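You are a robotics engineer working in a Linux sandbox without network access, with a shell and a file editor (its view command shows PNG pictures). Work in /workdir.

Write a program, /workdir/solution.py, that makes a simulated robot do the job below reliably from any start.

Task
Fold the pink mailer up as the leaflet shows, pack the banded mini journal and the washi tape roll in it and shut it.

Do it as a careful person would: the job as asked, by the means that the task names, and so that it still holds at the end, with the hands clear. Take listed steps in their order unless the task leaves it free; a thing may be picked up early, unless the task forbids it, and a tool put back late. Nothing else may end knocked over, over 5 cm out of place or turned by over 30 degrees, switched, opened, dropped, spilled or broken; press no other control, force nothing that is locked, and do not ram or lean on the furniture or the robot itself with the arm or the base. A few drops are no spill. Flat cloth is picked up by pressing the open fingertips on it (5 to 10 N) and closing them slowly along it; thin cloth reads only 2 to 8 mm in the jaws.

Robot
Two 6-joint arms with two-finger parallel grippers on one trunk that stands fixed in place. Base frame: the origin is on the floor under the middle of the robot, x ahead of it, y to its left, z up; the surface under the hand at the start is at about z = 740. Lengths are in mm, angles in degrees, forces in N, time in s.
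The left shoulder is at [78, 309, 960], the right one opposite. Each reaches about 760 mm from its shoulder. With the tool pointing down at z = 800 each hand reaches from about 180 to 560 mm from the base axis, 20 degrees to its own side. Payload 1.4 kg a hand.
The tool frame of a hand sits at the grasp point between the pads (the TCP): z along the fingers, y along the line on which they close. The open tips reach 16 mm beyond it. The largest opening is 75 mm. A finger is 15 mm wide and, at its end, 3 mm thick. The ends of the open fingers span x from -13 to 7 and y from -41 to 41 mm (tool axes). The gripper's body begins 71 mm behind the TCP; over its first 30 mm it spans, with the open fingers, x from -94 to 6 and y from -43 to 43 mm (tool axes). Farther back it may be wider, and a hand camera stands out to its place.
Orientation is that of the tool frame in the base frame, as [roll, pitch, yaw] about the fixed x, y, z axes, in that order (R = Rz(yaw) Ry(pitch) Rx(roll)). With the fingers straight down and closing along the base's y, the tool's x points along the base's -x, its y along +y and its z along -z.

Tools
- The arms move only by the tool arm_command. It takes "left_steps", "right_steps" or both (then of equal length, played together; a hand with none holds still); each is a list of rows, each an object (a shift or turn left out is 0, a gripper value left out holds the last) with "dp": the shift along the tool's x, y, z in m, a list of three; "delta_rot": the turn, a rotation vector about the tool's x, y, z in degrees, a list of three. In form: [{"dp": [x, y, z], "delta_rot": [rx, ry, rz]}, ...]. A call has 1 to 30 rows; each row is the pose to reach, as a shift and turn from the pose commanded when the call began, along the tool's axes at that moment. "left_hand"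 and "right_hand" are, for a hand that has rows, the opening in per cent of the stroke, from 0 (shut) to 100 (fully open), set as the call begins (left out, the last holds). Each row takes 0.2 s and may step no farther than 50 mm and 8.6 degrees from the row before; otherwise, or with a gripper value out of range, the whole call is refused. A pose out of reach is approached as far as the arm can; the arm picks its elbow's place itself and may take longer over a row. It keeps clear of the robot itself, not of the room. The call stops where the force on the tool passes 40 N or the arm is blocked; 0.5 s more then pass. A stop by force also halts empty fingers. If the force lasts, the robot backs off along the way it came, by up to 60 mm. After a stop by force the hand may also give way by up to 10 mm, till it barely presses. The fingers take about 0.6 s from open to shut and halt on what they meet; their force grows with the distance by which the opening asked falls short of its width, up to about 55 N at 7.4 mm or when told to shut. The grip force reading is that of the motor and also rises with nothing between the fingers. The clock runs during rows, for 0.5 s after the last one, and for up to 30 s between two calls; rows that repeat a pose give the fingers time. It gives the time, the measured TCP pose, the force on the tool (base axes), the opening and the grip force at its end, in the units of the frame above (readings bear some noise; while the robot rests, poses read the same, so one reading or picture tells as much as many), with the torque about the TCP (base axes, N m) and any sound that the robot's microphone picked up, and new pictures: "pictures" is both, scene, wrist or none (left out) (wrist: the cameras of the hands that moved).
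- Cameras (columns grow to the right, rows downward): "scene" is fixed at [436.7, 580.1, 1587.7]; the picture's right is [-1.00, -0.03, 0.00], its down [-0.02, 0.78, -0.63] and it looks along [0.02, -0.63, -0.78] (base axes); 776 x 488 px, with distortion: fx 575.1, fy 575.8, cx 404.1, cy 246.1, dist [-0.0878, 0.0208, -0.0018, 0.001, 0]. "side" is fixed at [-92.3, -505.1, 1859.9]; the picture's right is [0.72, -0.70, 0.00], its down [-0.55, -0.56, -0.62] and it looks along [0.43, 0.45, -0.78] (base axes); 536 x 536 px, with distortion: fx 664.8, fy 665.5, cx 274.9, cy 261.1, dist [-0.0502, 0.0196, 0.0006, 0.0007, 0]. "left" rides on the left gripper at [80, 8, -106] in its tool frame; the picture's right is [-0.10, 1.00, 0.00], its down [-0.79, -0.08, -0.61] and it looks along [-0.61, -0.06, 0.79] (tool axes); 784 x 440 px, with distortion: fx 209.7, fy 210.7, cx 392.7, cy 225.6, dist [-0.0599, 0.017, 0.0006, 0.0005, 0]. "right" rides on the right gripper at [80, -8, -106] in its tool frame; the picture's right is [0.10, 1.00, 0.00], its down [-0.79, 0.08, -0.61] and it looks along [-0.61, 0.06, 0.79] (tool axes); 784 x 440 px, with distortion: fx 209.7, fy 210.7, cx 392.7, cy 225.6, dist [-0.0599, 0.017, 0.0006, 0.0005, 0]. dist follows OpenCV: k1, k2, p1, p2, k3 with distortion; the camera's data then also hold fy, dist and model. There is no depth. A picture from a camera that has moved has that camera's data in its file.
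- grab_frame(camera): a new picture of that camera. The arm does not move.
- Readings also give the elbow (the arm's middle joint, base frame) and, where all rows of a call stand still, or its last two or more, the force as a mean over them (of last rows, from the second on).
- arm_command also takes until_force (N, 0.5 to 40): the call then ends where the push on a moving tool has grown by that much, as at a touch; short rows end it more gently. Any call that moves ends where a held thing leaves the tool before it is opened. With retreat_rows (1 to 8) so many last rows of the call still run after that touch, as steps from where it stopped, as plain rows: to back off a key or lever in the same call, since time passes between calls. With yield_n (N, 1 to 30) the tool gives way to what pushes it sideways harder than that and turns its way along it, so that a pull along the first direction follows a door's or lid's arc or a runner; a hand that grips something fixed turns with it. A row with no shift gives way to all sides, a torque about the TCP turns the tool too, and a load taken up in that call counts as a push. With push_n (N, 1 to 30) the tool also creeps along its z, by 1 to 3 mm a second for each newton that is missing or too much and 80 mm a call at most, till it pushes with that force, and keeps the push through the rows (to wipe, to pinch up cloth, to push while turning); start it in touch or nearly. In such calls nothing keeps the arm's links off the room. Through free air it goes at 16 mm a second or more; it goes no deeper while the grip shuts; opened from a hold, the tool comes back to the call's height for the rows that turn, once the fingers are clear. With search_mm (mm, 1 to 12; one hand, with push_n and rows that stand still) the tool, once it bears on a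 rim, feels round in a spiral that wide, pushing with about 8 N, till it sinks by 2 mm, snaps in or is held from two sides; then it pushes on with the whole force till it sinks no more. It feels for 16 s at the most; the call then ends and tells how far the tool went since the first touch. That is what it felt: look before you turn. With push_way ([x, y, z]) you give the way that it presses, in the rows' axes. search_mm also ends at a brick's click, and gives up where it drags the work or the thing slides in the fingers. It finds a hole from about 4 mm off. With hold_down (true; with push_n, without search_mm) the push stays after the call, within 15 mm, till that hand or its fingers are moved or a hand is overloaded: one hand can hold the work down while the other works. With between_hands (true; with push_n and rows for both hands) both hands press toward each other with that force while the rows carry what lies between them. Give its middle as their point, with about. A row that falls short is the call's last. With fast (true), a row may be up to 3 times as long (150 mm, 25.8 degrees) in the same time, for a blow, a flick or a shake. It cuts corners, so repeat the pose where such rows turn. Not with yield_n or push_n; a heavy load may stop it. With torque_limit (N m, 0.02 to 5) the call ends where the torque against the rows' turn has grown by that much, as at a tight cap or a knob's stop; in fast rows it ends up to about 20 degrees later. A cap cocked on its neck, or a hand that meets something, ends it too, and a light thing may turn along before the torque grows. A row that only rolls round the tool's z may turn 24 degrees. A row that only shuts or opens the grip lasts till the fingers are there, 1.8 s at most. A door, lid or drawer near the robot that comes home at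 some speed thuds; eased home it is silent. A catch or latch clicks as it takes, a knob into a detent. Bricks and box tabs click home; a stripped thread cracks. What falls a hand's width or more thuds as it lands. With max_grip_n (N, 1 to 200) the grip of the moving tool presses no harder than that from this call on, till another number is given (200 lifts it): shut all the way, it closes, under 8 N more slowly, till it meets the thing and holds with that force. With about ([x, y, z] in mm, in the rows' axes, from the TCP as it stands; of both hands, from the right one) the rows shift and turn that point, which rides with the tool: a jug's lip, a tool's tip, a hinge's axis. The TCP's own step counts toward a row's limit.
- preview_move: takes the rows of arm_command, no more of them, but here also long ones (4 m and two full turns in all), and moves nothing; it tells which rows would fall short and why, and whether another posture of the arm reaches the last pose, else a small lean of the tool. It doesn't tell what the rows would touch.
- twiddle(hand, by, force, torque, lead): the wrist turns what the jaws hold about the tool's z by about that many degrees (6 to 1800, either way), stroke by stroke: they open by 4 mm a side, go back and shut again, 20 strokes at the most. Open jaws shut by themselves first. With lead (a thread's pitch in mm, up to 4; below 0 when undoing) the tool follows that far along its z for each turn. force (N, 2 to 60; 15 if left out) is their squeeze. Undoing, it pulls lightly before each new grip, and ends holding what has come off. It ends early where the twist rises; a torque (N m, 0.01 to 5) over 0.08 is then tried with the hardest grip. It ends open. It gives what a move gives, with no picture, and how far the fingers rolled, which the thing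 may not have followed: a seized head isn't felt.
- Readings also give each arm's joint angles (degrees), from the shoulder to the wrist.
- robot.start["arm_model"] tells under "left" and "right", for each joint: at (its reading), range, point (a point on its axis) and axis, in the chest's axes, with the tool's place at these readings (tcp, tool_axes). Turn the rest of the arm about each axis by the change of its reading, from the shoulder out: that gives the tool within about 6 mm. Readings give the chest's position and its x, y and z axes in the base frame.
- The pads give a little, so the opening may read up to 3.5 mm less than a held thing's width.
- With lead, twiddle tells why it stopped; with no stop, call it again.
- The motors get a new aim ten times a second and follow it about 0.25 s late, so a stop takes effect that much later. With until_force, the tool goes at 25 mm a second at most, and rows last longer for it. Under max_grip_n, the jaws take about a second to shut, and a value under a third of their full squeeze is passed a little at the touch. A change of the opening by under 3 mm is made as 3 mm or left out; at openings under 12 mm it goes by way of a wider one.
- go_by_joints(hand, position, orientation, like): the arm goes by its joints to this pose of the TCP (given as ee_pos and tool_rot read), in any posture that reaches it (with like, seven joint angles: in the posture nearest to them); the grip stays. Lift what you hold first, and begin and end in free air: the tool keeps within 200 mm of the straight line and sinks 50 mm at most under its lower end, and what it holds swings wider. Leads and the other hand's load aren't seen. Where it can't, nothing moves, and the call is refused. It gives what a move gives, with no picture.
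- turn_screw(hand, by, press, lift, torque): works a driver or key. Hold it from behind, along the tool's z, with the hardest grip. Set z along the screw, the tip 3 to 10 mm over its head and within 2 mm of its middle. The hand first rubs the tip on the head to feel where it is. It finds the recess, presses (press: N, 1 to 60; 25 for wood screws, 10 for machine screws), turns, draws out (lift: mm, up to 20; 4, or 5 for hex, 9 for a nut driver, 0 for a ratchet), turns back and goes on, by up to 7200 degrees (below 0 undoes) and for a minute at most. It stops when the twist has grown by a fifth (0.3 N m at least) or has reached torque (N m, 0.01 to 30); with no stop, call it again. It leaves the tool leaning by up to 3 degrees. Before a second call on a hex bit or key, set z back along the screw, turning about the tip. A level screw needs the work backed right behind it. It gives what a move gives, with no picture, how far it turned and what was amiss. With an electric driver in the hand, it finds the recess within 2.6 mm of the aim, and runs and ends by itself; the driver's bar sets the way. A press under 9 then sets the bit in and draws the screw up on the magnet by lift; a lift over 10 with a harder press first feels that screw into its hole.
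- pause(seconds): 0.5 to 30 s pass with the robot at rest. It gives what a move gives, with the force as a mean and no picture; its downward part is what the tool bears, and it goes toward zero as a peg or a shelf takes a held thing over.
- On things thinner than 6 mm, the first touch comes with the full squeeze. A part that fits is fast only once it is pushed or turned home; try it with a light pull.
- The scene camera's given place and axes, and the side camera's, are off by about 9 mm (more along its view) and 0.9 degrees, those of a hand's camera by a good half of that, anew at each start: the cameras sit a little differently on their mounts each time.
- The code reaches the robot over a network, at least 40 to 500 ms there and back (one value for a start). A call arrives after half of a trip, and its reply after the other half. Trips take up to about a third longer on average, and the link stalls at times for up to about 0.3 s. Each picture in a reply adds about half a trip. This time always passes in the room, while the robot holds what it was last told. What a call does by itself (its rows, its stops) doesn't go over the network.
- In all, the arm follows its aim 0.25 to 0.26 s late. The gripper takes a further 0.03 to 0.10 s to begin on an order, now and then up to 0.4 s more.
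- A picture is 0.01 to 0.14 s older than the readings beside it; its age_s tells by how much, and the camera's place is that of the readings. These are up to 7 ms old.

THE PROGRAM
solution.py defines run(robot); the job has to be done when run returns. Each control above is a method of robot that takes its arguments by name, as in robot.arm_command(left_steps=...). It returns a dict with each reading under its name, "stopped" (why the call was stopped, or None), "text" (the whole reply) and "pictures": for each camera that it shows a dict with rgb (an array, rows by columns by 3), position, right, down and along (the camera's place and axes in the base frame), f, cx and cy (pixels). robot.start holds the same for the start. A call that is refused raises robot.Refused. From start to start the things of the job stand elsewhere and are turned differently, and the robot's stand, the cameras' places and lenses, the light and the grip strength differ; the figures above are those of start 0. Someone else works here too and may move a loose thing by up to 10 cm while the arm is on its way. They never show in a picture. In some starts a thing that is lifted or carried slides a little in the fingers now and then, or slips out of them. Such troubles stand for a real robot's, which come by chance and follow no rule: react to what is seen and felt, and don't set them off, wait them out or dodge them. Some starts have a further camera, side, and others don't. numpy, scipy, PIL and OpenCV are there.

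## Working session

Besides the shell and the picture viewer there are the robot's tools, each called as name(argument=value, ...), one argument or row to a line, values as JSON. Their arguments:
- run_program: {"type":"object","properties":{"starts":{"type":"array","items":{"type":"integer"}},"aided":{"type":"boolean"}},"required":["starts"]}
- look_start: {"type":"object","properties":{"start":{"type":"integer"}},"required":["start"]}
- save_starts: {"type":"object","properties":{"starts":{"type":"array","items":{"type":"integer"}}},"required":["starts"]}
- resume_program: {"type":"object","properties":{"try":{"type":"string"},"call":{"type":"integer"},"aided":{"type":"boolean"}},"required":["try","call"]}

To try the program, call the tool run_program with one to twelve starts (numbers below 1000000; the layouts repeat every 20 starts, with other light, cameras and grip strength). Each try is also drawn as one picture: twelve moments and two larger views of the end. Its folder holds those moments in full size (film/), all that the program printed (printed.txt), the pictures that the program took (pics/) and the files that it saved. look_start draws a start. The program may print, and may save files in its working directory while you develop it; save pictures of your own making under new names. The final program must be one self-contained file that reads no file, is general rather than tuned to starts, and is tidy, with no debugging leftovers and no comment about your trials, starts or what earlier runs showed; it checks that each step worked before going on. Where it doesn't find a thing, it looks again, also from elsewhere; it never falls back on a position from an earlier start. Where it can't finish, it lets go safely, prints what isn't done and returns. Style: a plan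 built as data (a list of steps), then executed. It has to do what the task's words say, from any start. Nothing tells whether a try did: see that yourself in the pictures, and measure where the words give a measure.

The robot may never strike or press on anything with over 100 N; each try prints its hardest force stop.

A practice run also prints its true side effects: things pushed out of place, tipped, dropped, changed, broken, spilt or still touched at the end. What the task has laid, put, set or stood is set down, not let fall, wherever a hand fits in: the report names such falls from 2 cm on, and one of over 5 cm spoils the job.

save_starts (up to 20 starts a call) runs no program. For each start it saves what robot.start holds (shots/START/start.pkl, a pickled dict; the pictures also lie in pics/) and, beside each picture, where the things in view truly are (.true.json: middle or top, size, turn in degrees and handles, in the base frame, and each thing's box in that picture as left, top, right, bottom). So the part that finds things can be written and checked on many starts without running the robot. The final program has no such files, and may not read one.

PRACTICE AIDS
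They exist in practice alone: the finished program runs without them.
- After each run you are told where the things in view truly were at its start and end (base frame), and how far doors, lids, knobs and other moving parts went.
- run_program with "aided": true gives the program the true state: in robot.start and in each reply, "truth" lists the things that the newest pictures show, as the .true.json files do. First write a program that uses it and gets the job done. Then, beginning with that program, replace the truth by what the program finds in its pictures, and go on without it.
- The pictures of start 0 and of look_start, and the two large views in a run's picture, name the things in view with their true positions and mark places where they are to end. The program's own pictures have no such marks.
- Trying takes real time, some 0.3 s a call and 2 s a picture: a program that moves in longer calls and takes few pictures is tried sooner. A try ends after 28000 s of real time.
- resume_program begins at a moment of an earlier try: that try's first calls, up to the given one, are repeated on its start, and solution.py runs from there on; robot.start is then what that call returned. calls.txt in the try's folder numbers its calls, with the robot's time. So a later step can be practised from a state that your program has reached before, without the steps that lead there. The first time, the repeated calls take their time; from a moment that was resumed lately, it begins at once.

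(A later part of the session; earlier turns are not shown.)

View /workdir/runs/049_start0/film.png

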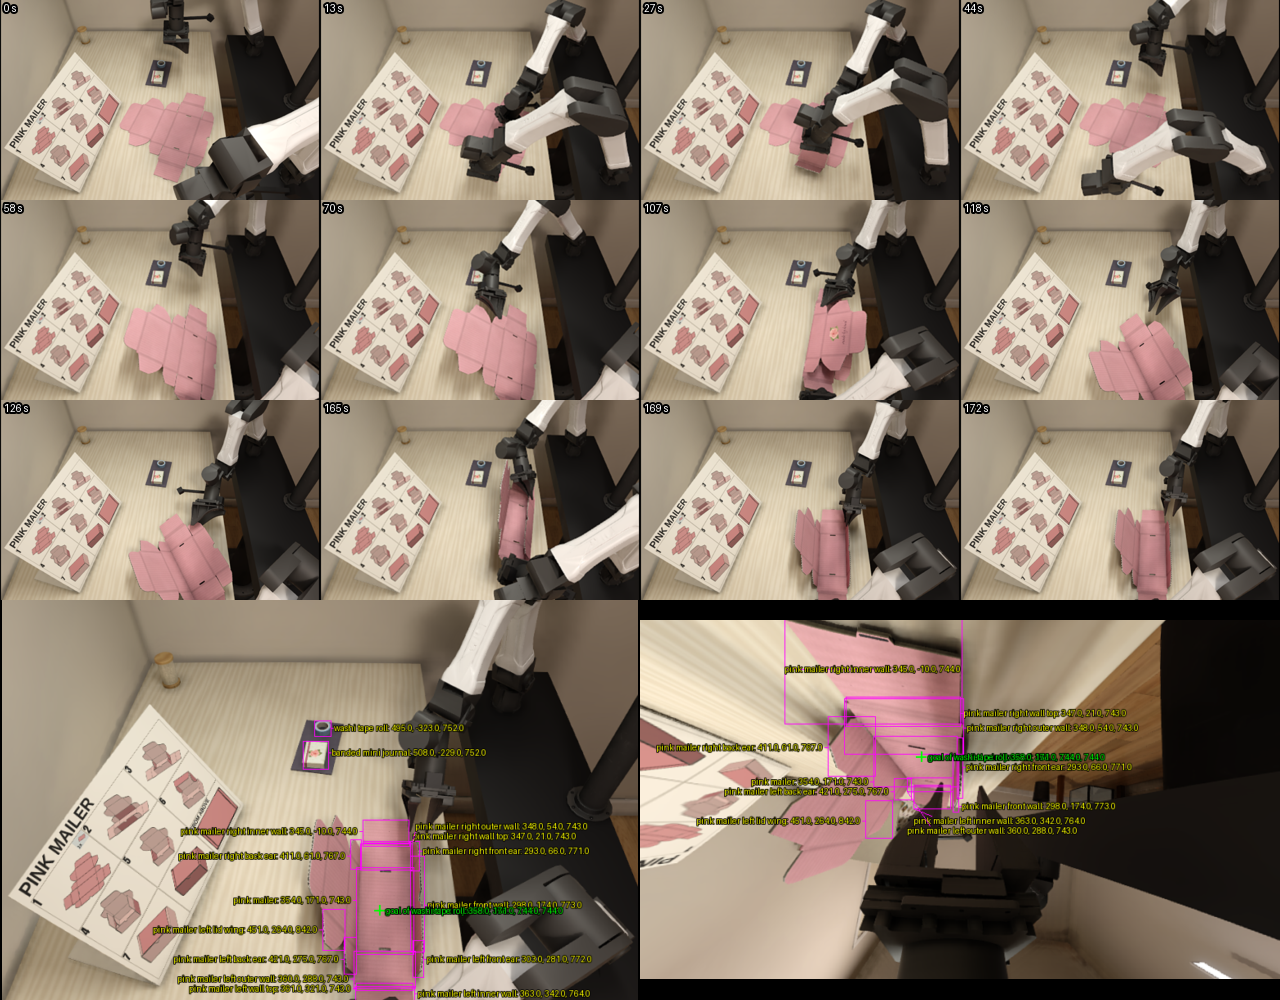

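```bash
cd /workdir; ls; wc -l src/*.py
```

```text
D2.pkl
a2.py
a2b.py
a3.py
box.py
common.py
e1.py
e10.py
e11.py
e12.py
e13.py
e14.py
e15.py
e16.py
e17.py
e2.py
e3.py
e4.py
e5.py
e6.py
e7.py
e8.py
e9.py
explib.py
feas.py
feas2.py
g1.py
geo.py
guardS.pkl
kin.py
lay.py
lib0.py
mk.sh
mont.py
opt.py
pics
prof.py
rect.py
runs
s1.py
s10.py
s11.py
s12.py
s2.py
s3.py
s4.py
s5.py
s6.py
s7.py
s8.py
s9.py
scan.py
shots
solution.py
src
start0
t1.py
t2.py
t3.py
t4.py
v
vis0.py
xl.py
  317 src/a_core.py
  119 src/b_model.py
  168 src/d_skills.py
   64 src/dev.py
   19 src/old_nick.py
   44 src/old_pry.py
  212 src/old_skills4.py
  943 total
```

```bash
cd /workdir; cat src/a_core.py
```

```text
import cv2
import numpy as np
from scipy.spatial import cKDTree
from scipy.spatial.transform import Rotation

TABLE = 740.0
HANDS = ('left', 'right')
SIDE = {'left': -1, 'right': 1}


class Trouble(Exception):
    """A step did not go as it should."""


# ---------------------------------------------------------------- frames

def rot(x=0.0, y=0.0, z=0.0):
    """Rigid motion that turns by a rotation vector in degrees."""
    T = np.eye(4)
    T[:3, :3] = cv2.Rodrigues(np.radians([x, y, z]))[0]
    return T


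def shift(x=0.0, y=0.0, z=0.0):
    T = np.eye(4)
    T[:3, 3] = x, y, z
    return T


def turn_of(T):
    return np.degrees(Rotation.from_matrix(T[..., :3, :3]).as_rotvec())


def nudged(T, step):
    """T shifted by step[:3] and turned about its own origin by step[3:], both along the outer axes."""
    return shift(*(T[:3, 3] + step[:3])) @ rot(*step[3:]) @ shift(*-T[:3, 3]) @ T


def gap(A, B):
    """The step that nudges A onto B."""
    return np.r_[B[:3, 3] - A[:3, 3], turn_of(B[:3, :3] @ A[:3, :3].T)]


def apply(T, points):
    return np.asarray(points, float) @ T[:3, :3].T + T[:3, 3]


def on_table(x, y, yaw):
    return shift(x, y, TABLE) @ rot(z=yaw)


def place_of(T):
    return np.array([T[0, 3], T[1, 3], np.degrees(np.arctan2(T[1, 0], T[0, 0]))])


def sin(degrees):
    return np.sin(np.radians(degrees))


def cos(degrees):
    return np.cos(np.radians(degrees))


inv = np.linalg.inv


# ---------------------------------------------------------------- the arms

DOWN = np.diag([-1.0, 1, -1, 1])
JOINT_LOW = np.array([-148, -88, 2, -88, 2, -118.0])
JOINT_HIGH = np.array([173, 118, 175, 88, 178, 118.0])
JOINT_REST = np.array([0, 0, 90, 90, 90, 0.0])
STIFFNESS = np.array([80, 80, 80, 10, 10, 10.0]) * 1000
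PIVOTS = np.array([[60, 0, 919.1], [80, 0, 960], [80, 0, 1224], [325, 0, 1284], [325, 0, 1210], [325, 0, 1210]])
TCP_AT_REST = np.array([281, 0, 1043.7])
WRIST = np.array([-44, 0, -166.3])
TIP = np.array([7.0, 0, 16])
BEAM = np.array([[-100, -400, 805], [160, 400, 890]])
STROKE = 75.0


def forward(hand, q):
    """Tool pose at joint angles q, with each joint's pivot and axis."""
    s = -SIDE[hand]
    axes = np.array([[0, 0, -s], [0, 1, 0], [0, 1, 0], [0, 1, 0], [s, 0, 0], [0, 0, s]], float)
    T, pivots, turned = np.eye(4), [], []
    for pivot, axis, angle in zip(PIVOTS + [0, 300 * s, 0], axes, q - JOINT_REST):
        pivots.append(apply(T, pivot))
        turned.append(T[:3, :3] @ axis)
        T = T @ shift(*pivot) @ rot(*axis * angle) @ shift(*-pivot)
    return T @ shift(*TCP_AT_REST + [0, 300 * s, 0]) @ DOWN, np.array(pivots), np.array(turned)


def inverse(hand, T):
    """Joint angles for tool poses T, and the reach that the arm has to spare there."""
    s = -SIDE[hand]
    R = T[..., :3, :3]
    wrist = T[..., :3, 3] + R @ WRIST - [60, 300 * s, 960]
    swing = np.arctan2(wrist[..., 1], wrist[..., 0])
    c, n = np.cos(swing)[..., None], np.sin(swing)[..., None]
    Q = R @ DOWN[:3, :3]
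    out, across = c * Q[..., 0, :] + n * Q[..., 1, :], c * Q[..., 1, :] - n * Q[..., 0, :]
    pitch = np.arctan2(out[..., 2], Q[..., 2, 2])
    x = np.hypot(wrist[..., 0], wrist[..., 1]) - 20 + 74 * np.sin(pitch)
    z = wrist[..., 2] + 74 * np.cos(pitch)
    upper, fore, span = 264, np.hypot(245, 60), np.hypot(x, z)
    bend = np.arccos(np.clip((span ** 2 - upper ** 2 - fore ** 2) / (2 * upper * fore), -1, 1))
    shoulder = np.arctan2(x, z) - np.arctan2(fore * np.sin(bend), upper + fore * np.cos(bend))
    elbow = bend + np.arctan2(60, 245)
    q = [-s * swing, shoulder, elbow, pitch - shoulder - elbow + np.pi,
         np.pi / 2 - s * np.arcsin(np.clip(across[..., 2], -1, 1)), s * np.arctan2(across[..., 0], across[..., 1])]
    return np.degrees(np.stack(q, -1)), upper + fore - span


def hand_shape(width):
    """The gripper, its camera and the wrist as balls (x, y, z, radius) in the tool frame."""
    balls = []
    for z, back, thick in ((14, -2, 3), (7, -11, 4), (0, -20, 5), (-11, -35, 8), (-22, -50, 12), (-33, -98, 15), (-48, -98, 20)):
        r = thick / 2
        for x in np.linspace(back + r, 7 - r, 2 + int((7 - back) / 12)):
            balls += [(x, s * (width / 2 + r), z - r + 2, r) for s in (-1, 1)]
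    balls += [(x, y, -86, 16) for x in np.linspace(-80, -8, 4) for y in np.linspace(-29, 29, 4)]
    balls += [(x, 0, -120, 8) for x in (5, 20, 35, 50, 65)]
    return np.array(balls + [(86, 0, -118, 19), (-44, 0, -125, 34), (-44, 0, -166, 42)])


def arm_shape(hand, q, width):
    T, pivots, axes = forward(hand, q)
    balls = hand_shape(width)
    balls[:, :3] = apply(T, balls[:, :3])
    motor = [np.r_[pivots[4] + axes[4] * -SIDE[hand] * k, 36] for k in (35, 65)]
    forearm = [np.r_[pivots[3] + (pivots[2] - pivots[3]) * k, 40] for k in np.linspace(0, 1, 6)]
    return np.vstack([balls, motor, forearm])


def off_beam(points):
    return np.linalg.norm(np.maximum(0, np.maximum(BEAM[0] - points, points - BEAM[1])), axis=-1)


def leeway(hand, poses):
    """How easily an arm takes all these poses, in degrees or the like; below zero it can't."""
    poses = np.asarray(poses)
    q, spare = inverse(hand, poses)
    balls = hand_shape(40)[-25:]
    points = np.einsum('...ij,kj->...ki', poses[..., :3, :3], balls[:, :3]) + poses[..., None, :3, 3]
    return min((q - JOINT_LOW).min(), (JOINT_HIGH - q).min(), spare.min() / 2, (off_beam(points) - balls[:, 3]).min() / 3)


class Arm:
    """What is known of one arm: its calibration, its last command and its last readings."""

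    def __init__(self, hand, reply):
        self.hand = hand
        self.zero = np.zeros(6)
        self.eye = np.eye(4)
        self.lag = np.zeros(6)
        self.read(reply)
        self.forget()
        self.command[:3, :3] = DOWN[:3, :3]

    def read(self, reply):
        self.reading = shift(*reply[self.hand + '_ee_pos'])
        self.reading[:3, :3] = Rotation.from_euler('xyz', reply[self.hand + '_tool_rot'], degrees=True).as_matrix()
        self.q = inverse(self.hand, self.reading)[0]
        self.width = reply[self.hand + '_width']
        self.force = np.array(reply[self.hand + '_contact_force'])
        self.torque = np.array(reply[self.hand + '_torque']) * 1000

    def forget(self):
        """Take the place where the arm stands as its command."""
        self.command, self.aim, self.push = self.reading.copy(), self.pose, np.zeros(6)

    @property
    def pose(self):
        return forward(self.hand, self.q + self.zero)[0]

    def order(self, aim, push):
        """The command under which the soft joints hold the tool at aim while it exerts the wrench push."""
        q = inverse(self.hand, aim)[0]
        _, pivots, axes = forward(self.hand, q)
        torques = np.sum(axes * (np.cross(aim[:3, 3] - pivots, push[:3]) + push[3:]), 1)
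        q = q + np.degrees(torques / STIFFNESS) - self.zero + self.lag
        return forward(self.hand, np.clip(q, JOINT_LOW, JOINT_HIGH))[0]


def pushing(T, force, at=TIP):
    """A waypoint where the tool exerts force (base axes) at its point at."""
    force = np.asarray(force, float)
    return T, np.r_[force, np.cross(T[:3, :3] @ at, force)]


class Rig:
    """Moves the two arms in true base coordinates."""

    def __init__(self, robot):
        self.robot = robot
        self.reply = robot.start
        self.arms = {hand: Arm(hand, robot.start) for hand in HANDS}

    def __getitem__(self, hand):
        return self.arms[hand]

    def take(self, reply):
        self.reply = reply
        for arm in self.arms.values():
            arm.read(reply)

    def wait(self, seconds):
        self.take(self.robot.pause(seconds=seconds))

    def rows(self, paths, speed, spin):
        """Cut the paths, which have equally many waypoints, into rows (command, aim, push) that keep time."""
        rows = {hand: [(self[hand].command, self[hand].aim, self[hand].push)] for hand in paths}
        for points in zip(*paths.values()):
            legs, count = {}, 1
            for hand, point in zip(paths, points):
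                command, aim, push = rows[hand][-1]
                goal, wrench = point if isinstance(point, tuple) else (point, np.zeros(6))
                step, pace = gap(aim, goal), gap(command, self[hand].order(goal, wrench))
                count = max(np.linalg.norm(step[:3]) / (0.2 * speed), np.linalg.norm(step[3:]) / (0.2 * spin),
                            np.linalg.norm(pace[:3]) / min(40, 8 + 0.2 * speed), np.linalg.norm(pace[3:]) / 7, count)
                legs[hand] = aim, step, push, wrench, gap(self[hand].order(aim, push), command)
            for k in np.linspace(0, 1, int(np.ceil(count)) + 1)[1:]:
                for hand, (aim, step, push, wrench, slack) in legs.items():
                    T, w = nudged(aim, step * k), push + (wrench - push) * k
                    rows[hand].append((nudged(self[hand].order(T, w), slack * (1 - k)), T, w))
        return {hand: part[1:] for hand, part in rows.items()}

    def move(self, paths, speed=100, spin=30, dwell=0, width=None, **options):
        """Follow waypoints {hand: [pose or pushing(...)]} in straight lines; True if nothing stopped the arms."""
        longest = max(map(len, paths.values()))
        rows = self.rows({hand: path + path[-1:] * (longest - len(path)) for hand, path in paths.items()}, speed, spin)
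        count = max(map(len, rows.values()))
        for hand, part in rows.items():
            rows[hand] = part + part[-1:] * dwell
            if width is not None:
                options[hand + '_hand'] = float(np.clip(width / STROKE * 100, 0, 100))
        for first in range(0, count + dwell, 30):
            for hand, part in rows.items():
                steps = [inv(self[hand].command) @ row[0] for row in part[first:first + 30]]
                options[hand + '_steps'] = [{'dp': (D[:3, 3] / 1000).tolist(), 'delta_rot': turn_of(D).tolist()} for D in steps]
            self.take(self.robot.arm_command(**options))
            for hand, part in rows.items():
                self[hand].command, self[hand].aim, self[hand].push = part[first:first + 30][-1]
            if self.reply['stopped'] or 'out of reach' in self.reply['text']:
                for hand in (HANDS if self.reply['stopped'] else rows):
                    self[hand].forget()
                return False
        return True

    def learn_lag(self, hand):
        arm = self[hand]
        miss = inverse(hand, arm.aim)[0] - arm.zero - arm.q
        arm.lag = np.clip(arm.lag + 0.8 * miss, -5, 5)
        return np.linalg.norm(apply(arm.pose, TIP) - apply(arm.aim, TIP))

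    def settle(self, hand, within=1.5):
        """In free air, bring the fingertips to where they are aimed."""
        for _ in range(3):
            if self.learn_lag(hand) < within:
                break
            self.move({hand: [self[hand].aim]})

    def clearance(self, hand, path, things):
        """The least room that the arm has at each of the joint angles in path."""
        other = self['left' if hand == 'right' else 'right']
        far = arm_shape(other.hand, other.q + other.zero, other.width)
        tree, room = cKDTree(things), []
        for q in path:
            balls = arm_shape(hand, q, self[hand].width)
            at, radius = balls[:, :3], balls[:, 3]
            between = np.linalg.norm(at[:, None] - far[:, :3], axis=2) - far[:, 3] - 15
            nearest = np.min([tree.query(at)[0], at[:, 2] - TABLE - 12, off_beam(at), between.min(1)], 0)
            room.append((nearest - radius).min())
        return np.array(room)

    def route(self, hand, goal, things):
        """Joint angles along a way to goal that keeps clear of things, the beam and the other arm."""
        start = self[hand].aim
        ends = [inverse(hand, T)[0] for T in (start, goal)]
        wanted = min(15, self.clearance(hand, ends, things).min() - 1)
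        out = -SIDE[hand]
        detours = [(0, 0, 0), (0, 0, 35), (0, 50 * out, 35), (0, 0, 80), (0, 90 * out, 60), (30, 0, 140), (-50, 60 * out, 120),
                   (20, 140 * out, 120), (0, 60 * out, 220)]
        choices = sorted(((a, b) for a in detours for b in detours), key=lambda c: np.abs(c).sum())
        best = None
        for a, b in choices:
            vias = [shift(*a) @ start, shift(*b) @ goal]
            if any(leeway(hand, [T]) < 0 for T, d in zip(vias, (a, b)) if any(d)):
                continue
            knots = [ends[0]] + [inverse(hand, T)[0] for T in vias] + [ends[1]]
            path = [q for p, r in zip(knots, knots[1:]) for q in np.linspace(p, r, 1 + int(np.ceil(np.abs(r - p).max() / 4)))[1:]]
            path = path or ends[1:]
            room = self.clearance(hand, path, things).min()
            if best is None or room > best[0]:
                best = room, path
            if room >= wanted:
                break
        return best[1]

    def travel(self, goals, things, width=None):
        """Take the hands through free air to the poses {hand: pose}."""
        paths = {}
        for hand, goal in goals.items():
            if leeway(hand, [goal]) < -4:
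                raise Trouble('the %s hand cannot reach its place' % hand)
            path = [forward(hand, q)[0] for q in self.route(hand, goal, things)]
            paths[hand], last = [], self[hand].aim
            for T, following in zip(path, path[1:] + [None]):
                step = None if following is None else gap(last, following)
                if step is None or np.linalg.norm(step[:3]) > 38 or np.linalg.norm(step[3:]) > 7:
                    paths[hand].append(T)
                    last = T
        if not self.move(paths, speed=200, spin=36, width=width):
            raise Trouble('an arm was stopped on its way')
        for hand in goals:
            self.learn_lag(hand)
```

```bash
cd /workdir; cat src/b_model.py src/d_skills.py src/dev.py; cat e17.py; cat mk.sh
```

```text
# ---------------------------------------------------------------- the mailer
# Its frame: origin in the middle of the floor, x to the right, y toward the lid.
# A panel's frame: x along its crease, y away from it, z out of its inner face.

CARD = 2.1


def crease(x, y, heading):
    return shift(x, y) @ rot(z=heading - 90)


def mirrored(half):
    return half + [(-x, y) for x, y in half[::-1]]


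def panel_table():
    """name: (parent, crease in the parent's frame, outline)"""
    ear = [(3.5, 0), (3.5, 45), (6.5, 48), (39.5, 48), (54.5, 22), (56, 0)]
    wing = [(3.5, 0), (6.5, 13), (16.5, 28), (32.5, 41), (45.5, 49.5), (75.5, 49.5), (92.5, 0)]
    table = {
        'floor': (None, shift(z=CARD / 2), mirrored([(88.3, -51.5), (88.3, 51.5)])),
        'front': ('floor', crease(0, -51.5, -90), mirrored([(85, 0), (85, 57.5), (10, 57.5), (7, 50.5), (2, 47.7)])),
        'back': ('floor', crease(0, 51.5, 90), mirrored([(85, 0), (85, 58)])),
        'lid': ('back', crease(0, 58, 90), mirrored([(77, 0), (77, 100)])),
        'flap': ('lid', crease(0, 100, 90), mirrored([(73, 0), (73, 31.5), (70.3, 41.5), (63, 48.8), (53, 51.5)]))}
    for side, s in SIDE.items():
        out = 90 - 90 * s
        table.update({
            side + ' front ear': ('front', crease(-85 * s, 0, 180 - out), [(s * x, y) for x, y in ear]),
            side + ' back ear': ('back', crease(85 * s, 0, out), [(-s * x, y) for x, y in ear]),
            side + ' wing': ('lid', crease(77 * s, 0, out), [(-s * x, y) for x, y in wing]),
            side + ' outer': ('floor', crease(88.3 * s, 0, out), mirrored([(53, 0), (53, 57.9)])),
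            side + ' top': (side + ' outer', crease(0, 57.9, 90), mirrored([(49, 0), (49, 6.9)])),
            side + ' inner': (side + ' top', crease(0, 6.9, 90), mirrored([(49, 0), (45.5, 56.9), (8.5, 56.9), (8.5, 59.9)]))})
    return table


PANELS = panel_table()
CREASES = [name for name in PANELS if name != 'floor']


def dots_on(outline, step=7):
    outline = np.array(outline, np.float32)
    grid = np.mgrid[-90:91:step, -52:101:step].reshape(2, -1).T
    inside = [p for p in grid if cv2.pointPolygonTest(outline, (float(p[0]), float(p[1])), False) > 0]
    rim = [p for a, b in zip(outline, np.roll(outline, 1, 0)) for p in np.linspace(a, b, 2 + int(np.linalg.norm(b - a) / step))]
    dots = np.array(inside + rim)
    return np.c_[dots, np.zeros(len(dots))]


CORNERS = {name: np.c_[outline, np.zeros(len(outline))] for name, (_, _, outline) in PANELS.items()}
DOTS = {name: dots_on(outline) for name, (_, _, outline) in PANELS.items()}


class Mailer:
    """Where the mailer lies and how far each crease is folded."""

    def __init__(self, frame, angles=None):
        self.frame = frame
        self.angles = dict(angles or dict.fromkeys(CREASES, 0.0))

    def folded(self, changes):
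        return Mailer(self.frame, {**self.angles, **changes})

    def placed(self, x, y, yaw, pitch=0, roll=0, lift=0):
        """The same mailer at a stance: its lowest corner is lift above the table."""
        box = Mailer(rot(z=yaw) @ rot(y=roll) @ rot(x=pitch), self.angles)
        box.frame = shift(x, y, TABLE + CARD / 2 + lift - box.corners()[:, 2].min()) @ box.frame
        return box

    def stance(self):
        pitch, roll, yaw = Rotation.from_matrix(self.frame[:3, :3]).as_euler('xyz', degrees=True)
        return np.array([*self.frame[:2, 3], yaw, pitch, roll, self.corners()[:, 2].min() - TABLE - CARD / 2])

    def toward(self, other, share):
        angles = {name: angle + share * (other.angles[name] - angle) for name, angle in self.angles.items()}
        return Mailer(self.frame, angles).placed(*self.stance() + share * (other.stance() - self.stance()))

    def hinge(self, name):
        """The frame that a panel would have with its own crease flat."""
        parent, place, _ = PANELS[name]
        return (self.frame if parent is None else self.panel(parent)) @ place

    def panel(self, name):
        return self.hinge(name) @ rot(x=self.angles.get(name, 0))

    def panels(self):
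        frames = {None: self.frame}
        for name, (parent, place, _) in PANELS.items():
            frames[name] = frames[parent] @ place @ rot(x=self.angles.get(name, 0))
        return frames

    def dots(self, table=DOTS):
        frames = self.panels()
        return np.vstack([apply(frames[name], table[name]) for name in PANELS])

    def corners(self):
        return self.dots(CORNERS)


def upright(angle, lean, camera):
    """Tool turn in a crease's frame: the fingers lie in the plane at angle about the crease, the wrist
    leans toward the camera's side by lean, and that side is +x or -x."""
    T = np.eye(4)
    T[:3, 2] = -camera * sin(lean), -cos(lean), 0
    T[:3, 0] = camera * cos(lean), -sin(lean), 0
    T[:3, 1] = np.cross(T[:3, 2], T[:3, 0])
    return rot(x=angle) @ T


def tip_at(point, turn, across=0.0):
    """Tool pose with a fingertip, across off the tool's middle, at point."""
    return shift(*point) @ turn @ shift(*-(TIP + [0, across, 0]))


def polar(along, radius, angle):
    return np.array([along, radius * cos(angle), radius * sin(angle)])


# ---------------------------------------------------------------- handling the card

TRAIL = 100
OTHER = {'left': 'right', 'right': 'left'}


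def leaning(hand, heading, lean, spin=0):
    """Tool turn in the mailer's frame: the wrist leans to the front (heading 0) or to the hand's own side (90);
    the camera is on that side, turned further by spin."""
    return rot(z=heading * SIDE[hand]) @ rot(x=lean) @ rot(z=90 + spin * SIDE[hand]) @ DOWN


def back_off(T, distance):
    return T @ shift(z=-distance)


def down(force):
    return np.array([0, 0, -force])


def flap_grip(side, lean, ahead=25, depth=20):
    """A grip on a side's inner wall, ahead of its middle, with the camera to the front."""
    return side + ' inner', tip_at((SIDE[side] * ahead, 56.9 - depth, 0), upright(0, lean, SIDE[side]))


def ear_grip(wall, lean, height=22, depth=20):
    """A grip on a wall's right ear, from its free end, with the camera toward the wall's foot."""
    top = 1 if wall == 'front' else -1
    return 'right %s ear' % wall, tip_at((top * height, 48 - depth, 0), upright(0, -lean, -top))


class Job:
    def __init__(self, robot):
        self.rig = Rig(robot)
        self.box = None
        self.grips = {}

    def reach(self, hand, pose, width=None):
        self.rig.travel({hand: pose}, self.box.dots(), width)

    def go(self, hand, *waypoints, **options):
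        return self.rig.move({hand: list(waypoints)}, **options)

    def view_pose(self, hand):
        s = SIDE[hand]
        return on_table(*place_of(self.box.frame)) @ tip_at((190 * s, -20, 150), rot(y=10 * s) @ rot(z=90) @ DOWN)

    def park(self, *hands):
        for hand in hands:
            self.reach(hand, self.view_pose(hand))

    def regrip(self):
        """Note anew how the hands hold the mailer, as it is now known to stand."""
        self.grips = {hand: (name, inv(self.box.panel(name)) @ self.rig[hand].aim) for hand, (name, _) in self.grips.items()}

    def bring(self, *goals, press=0, speed=110, spin=30):
        """Take the mailer through these states with the hands that hold it."""
        paths = {hand: [] for hand in self.grips}
        for goal in goals:
            ends = [gap(self.box.panel(name) @ grip, goal.panel(name) @ grip) for name, grip in self.grips.values()]
            count = 1 + int(max(max(np.linalg.norm(step[:3]) / 40, np.linalg.norm(step[3:]) / 11) for step in ends))
            for share in np.linspace(0, 1, count + 1)[1:]:
                state = self.box.toward(goal, share)
                for hand, (name, grip) in self.grips.items():
                    paths[hand].append(pushing(state.panel(name) @ grip, down(press)))
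            self.box = goal
        return self.rig.move(paths, speed=speed, spin=spin)

    def bite(self, hand, name, grip, width, skew=0, run_up=45):
        """Come in along a panel, or askew to it, and close the jaws on it."""
        bitten = self.box.folded({name: self.box.angles[name] + skew})
        T = bitten.panel(name) @ grip
        opened = shift(*self.box.panel(name)[:3, 2] * -37 * sin(skew)) @ T
        self.reach(hand, back_off(opened, run_up), width)
        self.rig.settle(hand)
        self.go(hand, opened, speed=50)
        self.peek('in', hand)  #dev
        self.go(hand, opened, T, width=0, max_grip_n=200, dwell=3, speed=40)
        self.box, self.grips[hand] = bitten, (name, grip)
        self.peek('bitten', hand)  #dev

    def let_go(self, hand, width=30, distance=45):
        T = self.rig[hand].aim
        self.go(hand, T, T, back_off(T, distance), width=width, speed=70)
        self.grips.pop(hand, None)

    def hold(self, hand, x, y, heading=45, lean=35, spin=0, force=20, brace=(0, 0)):
        """Pin the floor down with the shut fingers; the wrist leans to the front (heading 0) or to its side (90)."""
        def pose(height):
            return self.box.frame @ tip_at((x, y, CARD + height), leaning(hand, heading, lean, spin))

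        self.reach(hand, pose(45), 0)
        self.go(hand, pose(10), speed=70)
        self.rig.settle(hand, 2)
        self.go(hand, pose(-2), self.bearing_down(hand, pose(0), force, brace), speed=14)
        self.peek('hold', hand)  #dev

    def bearing_down(self, hand, T, force, brace=(0, 0)):
        """A waypoint that presses down; far out, where the arm is soft, it leans outward a little."""
        outward = T[:3, 3] - [60, -300 * SIDE[hand], T[2, 3]]
        for slant in np.arange(0, 0.21, 0.04):
            push = self.box.frame[:3, :3] @ (*brace, -force) + outward / np.linalg.norm(outward) * slant * force
            trail = np.linalg.norm(gap(T, self.rig[hand].order(*pushing(T, push)))[:3])
            if trail < TRAIL:
                break
        return pushing(T, push * min(1, TRAIL / trail))

    def unhold(self, hand):
        T = self.rig[hand].aim
        self.go(hand, shift(z=3) @ T, shift(z=60) @ T, speed=70)

    def flap_angle(self, side):
        return self.box.angles[side + ' top'] + self.box.angles[side + ' inner']

    def flick(self, hand, lean=18, width=44, ahead=25, goal=115):
        """Raise the end of a side flap: one pad bears against its edge and carries it round the crease."""
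        s, radius, slope, start = SIDE[hand], 60.4, 83, self.flap_angle(hand)
        C = Mailer(self.box.frame).hinge(hand + ' inner') @ shift(y=-3.5)
        pad = TIP - [0, s * width / 2, 0]
        sunk = min(12, 2 + radius * sin(start))
        thrust, press = np.interp(sunk, [4, 10], [8, 3]), np.interp(sunk, [4, 10], [4, 1])

        def finger(point, force=(0, 0, 0)):
            return pushing(C @ tip_at(point, rot(z=-12 * s) @ upright(slope, lean, s), pad[1]), C[:3, :3] @ force, pad)

        def contact(angle):
            return polar(s * ahead, radius, angle) - polar(0, sunk, max(slope, angle))

        def bearing(angle):
            spring = 130 * np.radians(min(angle - start, 11 + 0.45 * angle)) / (radius - sunk)
            force = polar(0, spring + 1.2, angle + 90) - polar(0, thrust * np.interp(angle, [25, 80], [1, 0.45]), angle)
            return finger(contact(angle), force)

        edge = contact(start)
        self.reach(hand, finger(edge + (0, 6, sunk + 35))[0], width)
        self.go(hand, finger(edge + (0, 6, sunk + 8)), speed=50)
        self.rig.settle(hand, 1)
        self.go(hand, finger(edge + (0, 6, -1)), finger(edge + (0, 6, 0), down(press)),
                finger(edge, (0, -0.55 * thrust, -press)), finger(edge, (0, -1.4 * thrust, -press)), speed=14)
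        self.peek('thrust', hand)  #dev
        self.go(hand, *[bearing(a) for a in np.linspace(start, goal, 12)[1:]], speed=40)
        self.peek('flicked', hand)  #dev
        self.go(hand, finger(contact(goal) + (0, 0, 30)), finger(contact(70) + (0, 0, 45)), speed=70)
        self.box = self.box.folded({hand + ' inner': 0.5 * (goal - 15)})

    def take_flap(self, hand, lean):
        skew = max(0, 52 - self.flap_angle(hand))
        self.bite(hand, *flap_grip(hand, lean), 30 + skew / 4, skew)

    def poke_ear(self, hand, wall, reach=32, height=30):
        """Sweep an ear round its upright crease with the shut fingers."""
        s, t = SIDE[hand], 1 if wall == 'back' else -1
        turn = leaning(hand, 90, 28, -150) if wall == 'back' else leaning(hand, 90, 25)
        hinge = apply(inv(self.box.frame) @ self.box.panel(wall), [85 * s * t, height, 0])

        def finger(angle, radius=reach, rise=0):
            point = hinge + (s * radius * cos(angle), -t * radius * sin(angle), rise)
            return self.box.frame @ tip_at(point, turn)

        self.reach(hand, finger(-35, 42, 45), 0)
        self.go(hand, finger(-35, 42), speed=60)
        self.rig.settle(hand, 2)
        self.go(hand, finger(-10, 36), *[finger(a) for a in np.linspace(10, 130, 7)], speed=45)
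        self.peek('poked', hand)  #dev
        self.go(hand, *[finger(a) for a in (110, 85, 60)], finger(40, 45), finger(40, 55, 40), speed=70)
        self.box = self.box.folded({'%s %s ear' % (hand, wall): 68})


# ---------------------------------------------------------------- development only
import pickle, os
np.set_printoptions(precision=1, suppress=True, linewidth=200)
OFF0={'left':np.array([-1.11,1.81,-2.35,3.59,-.2,-.48]),'right':np.array([-.45,.94,-.58,1.54,.99,-.12])}
def things(r):
    t=r.get('truth')
    if isinstance(t,dict): t=t.get('things',t)
    return {x['name']:x for x in t or []}
def tname(n):
    return 'pink mailer '+{'front':'front wall','back':'back wall','lid':'lid','flap':'tuck flap'}.get(n,n.replace('wing','lid wing').replace('outer','outer wall').replace('inner','inner wall').replace('top','wall top'))
def short(n): return ''.join(w[0] for w in n.split()) if ' ' in n else n[:2]
class Spy:
    """counts calls, logs replies"""
    Refused=Exception
    def __init__(s,robot,n=0): s.r=robot; s.n=n; s.start=robot.start; s.log=[]; s.Refused=robot.Refused
    def __getattr__(s,k):
        def f(**a):
            r=getattr(s.r,k)(**a); s.n+=1; s.log.append((s.n,k,r))
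            if r.get('stopped'): print(s.n,'STOP',r['stopped'][:70])
            for l in r['text'].split('\n'):
                if 'out of reach' in l or 'sound' in l or 'heard' in l: print(s.n,'!!',l[:150])
            return r
        return f
class DevJob(Job):
    def __init__(s,robot,state=None):
        Job.__init__(s,Spy(robot))
        if state:
            d=pickle.load(open('/workdir/runs/%s/st_%d.pkl'%state,'rb')); s.rig.robot.n=state[1]
            for h in HANDS: s.rig[h].__dict__.update(d[h])
            s.box=Mailer(d['frame'],d['angles']); s.__dict__.update(d['more'])
        else:
            t=things(robot.start)['pink mailer']; s.box=Mailer(on_table(*t['centre'][:2],t['yaw']))
            for h in HANDS: s.rig[h].zero=OFF0[h]; s.rig[h].aim=s.rig[h].pose
    def mark(s,tag=''):
        n=s.rig.robot.n; d={h:s.rig[h].__dict__ for h in HANDS}
        d.update(frame=s.box.frame,angles=s.box.angles,more={k:v for k,v in s.__dict__.items() if k not in ('rig','box')})
        pickle.dump(d,open('st_%d.pkl'%n,'wb')); print('MARK',n,tag)
    def peek(s,tag='',hand=None,cam='scene',update=False):
        r=s.rig.robot.grab_frame(camera=cam); t=things(r); o=[]
        for n in CREASES:
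            if tname(n) in t:
                a=t[tname(n)]['now']
                if abs(a-s.box.angles[n])>=2.5: o.append('%s=%.0f'%(short(n),a))
                if update: s.box.angles[n]=a
        if 'pink mailer' in t:
            M=Mailer(np.eye(4),{n:t[tname(n)]['now'] if tname(n) in t else s.box.angles[n] for n in CREASES}); m=t['pink mailer']; A=[[0,0,1.05]]; B=[m['centre']]
            for n in ('front','back','left outer','right outer','lid','left top','right top'):
                if tname(n) in t and (PANELS[n][0]=='floor' or tname(PANELS[n][0]) in t):
                    c=t[tname(n)]; H=M.hinge(n)
                    for k in (-40,0,40): A.append(H[:3,3]+k*H[:3,0]); B.append(np.array(c['pivot'])+k*np.array(c['axis']))
            A=np.array(A,float); B=np.array(B,float); F=np.eye(4)
            if m['tilt']<1 and m['centre'][2]<743 or len(A)<5: F=shift(*m['centre'][:2],TABLE)@rot(z=m['yaw'])
            else: F[:3,:3]=Rotation.align_vectors(B-B.mean(0),A-A.mean(0))[0].as_matrix(); F[:3,3]=B.mean(0)-F[:3,:3]@A.mean(0)
            d=gap(np.eye(4),inv(s.box.frame)@F)
            if np.abs(d).max()>=1.5: o.append('moved %s'%d.round().astype(int))
            if update: s.box.frame=F
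        if hand:
            a=s.rig[hand]; R=s.box.frame[:3,:3].T
            o.append('| err %s F %s w %.1f'%(R@(apply(a.pose,TIP)-apply(a.aim,TIP)),R@a.force,a.width))
        print(s.rig.robot.n,tag,' '.join(o))
    def look(s,*a,**k): s.peek('look',update=True); s.regrip()
    def dump(s): pickle.dump(s.rig.robot.log,open('log.pkl','wb'))
def run(robot):
    j=DevJob(robot,('048_start0',46)); r=j.rig
    j.bring(j.box.placed(365,222,-80,0,0,15),j.box.placed(368,225,-62,-33)); j.look(); j.mark()
    j.bite('right',*ear_grip('front',45),55,8); j.mark(); assert r['right'].width>1
    j.bring(j.box.folded({'front':140,'right front ear':0}).placed(340,115,-101,20,5,115)); j.peek('twisted','right'); j.mark()
    r.wait(30); j.peek('held','right')
    j.bring(j.box.folded({'front':86}).placed(350,170,-93,0,0,30),j.box.folded({'front':86}).placed(350,170,-93)); j.peek('eased','right')
    j.let_go('right'); j.look(); j.mark(); j.dump()
#!/bin/sh
cd /workdir; cat src/a_core.py src/b_model.py src/d_skills.py src/dev.py $1 > solution.py; python3 -c "import solution"
```

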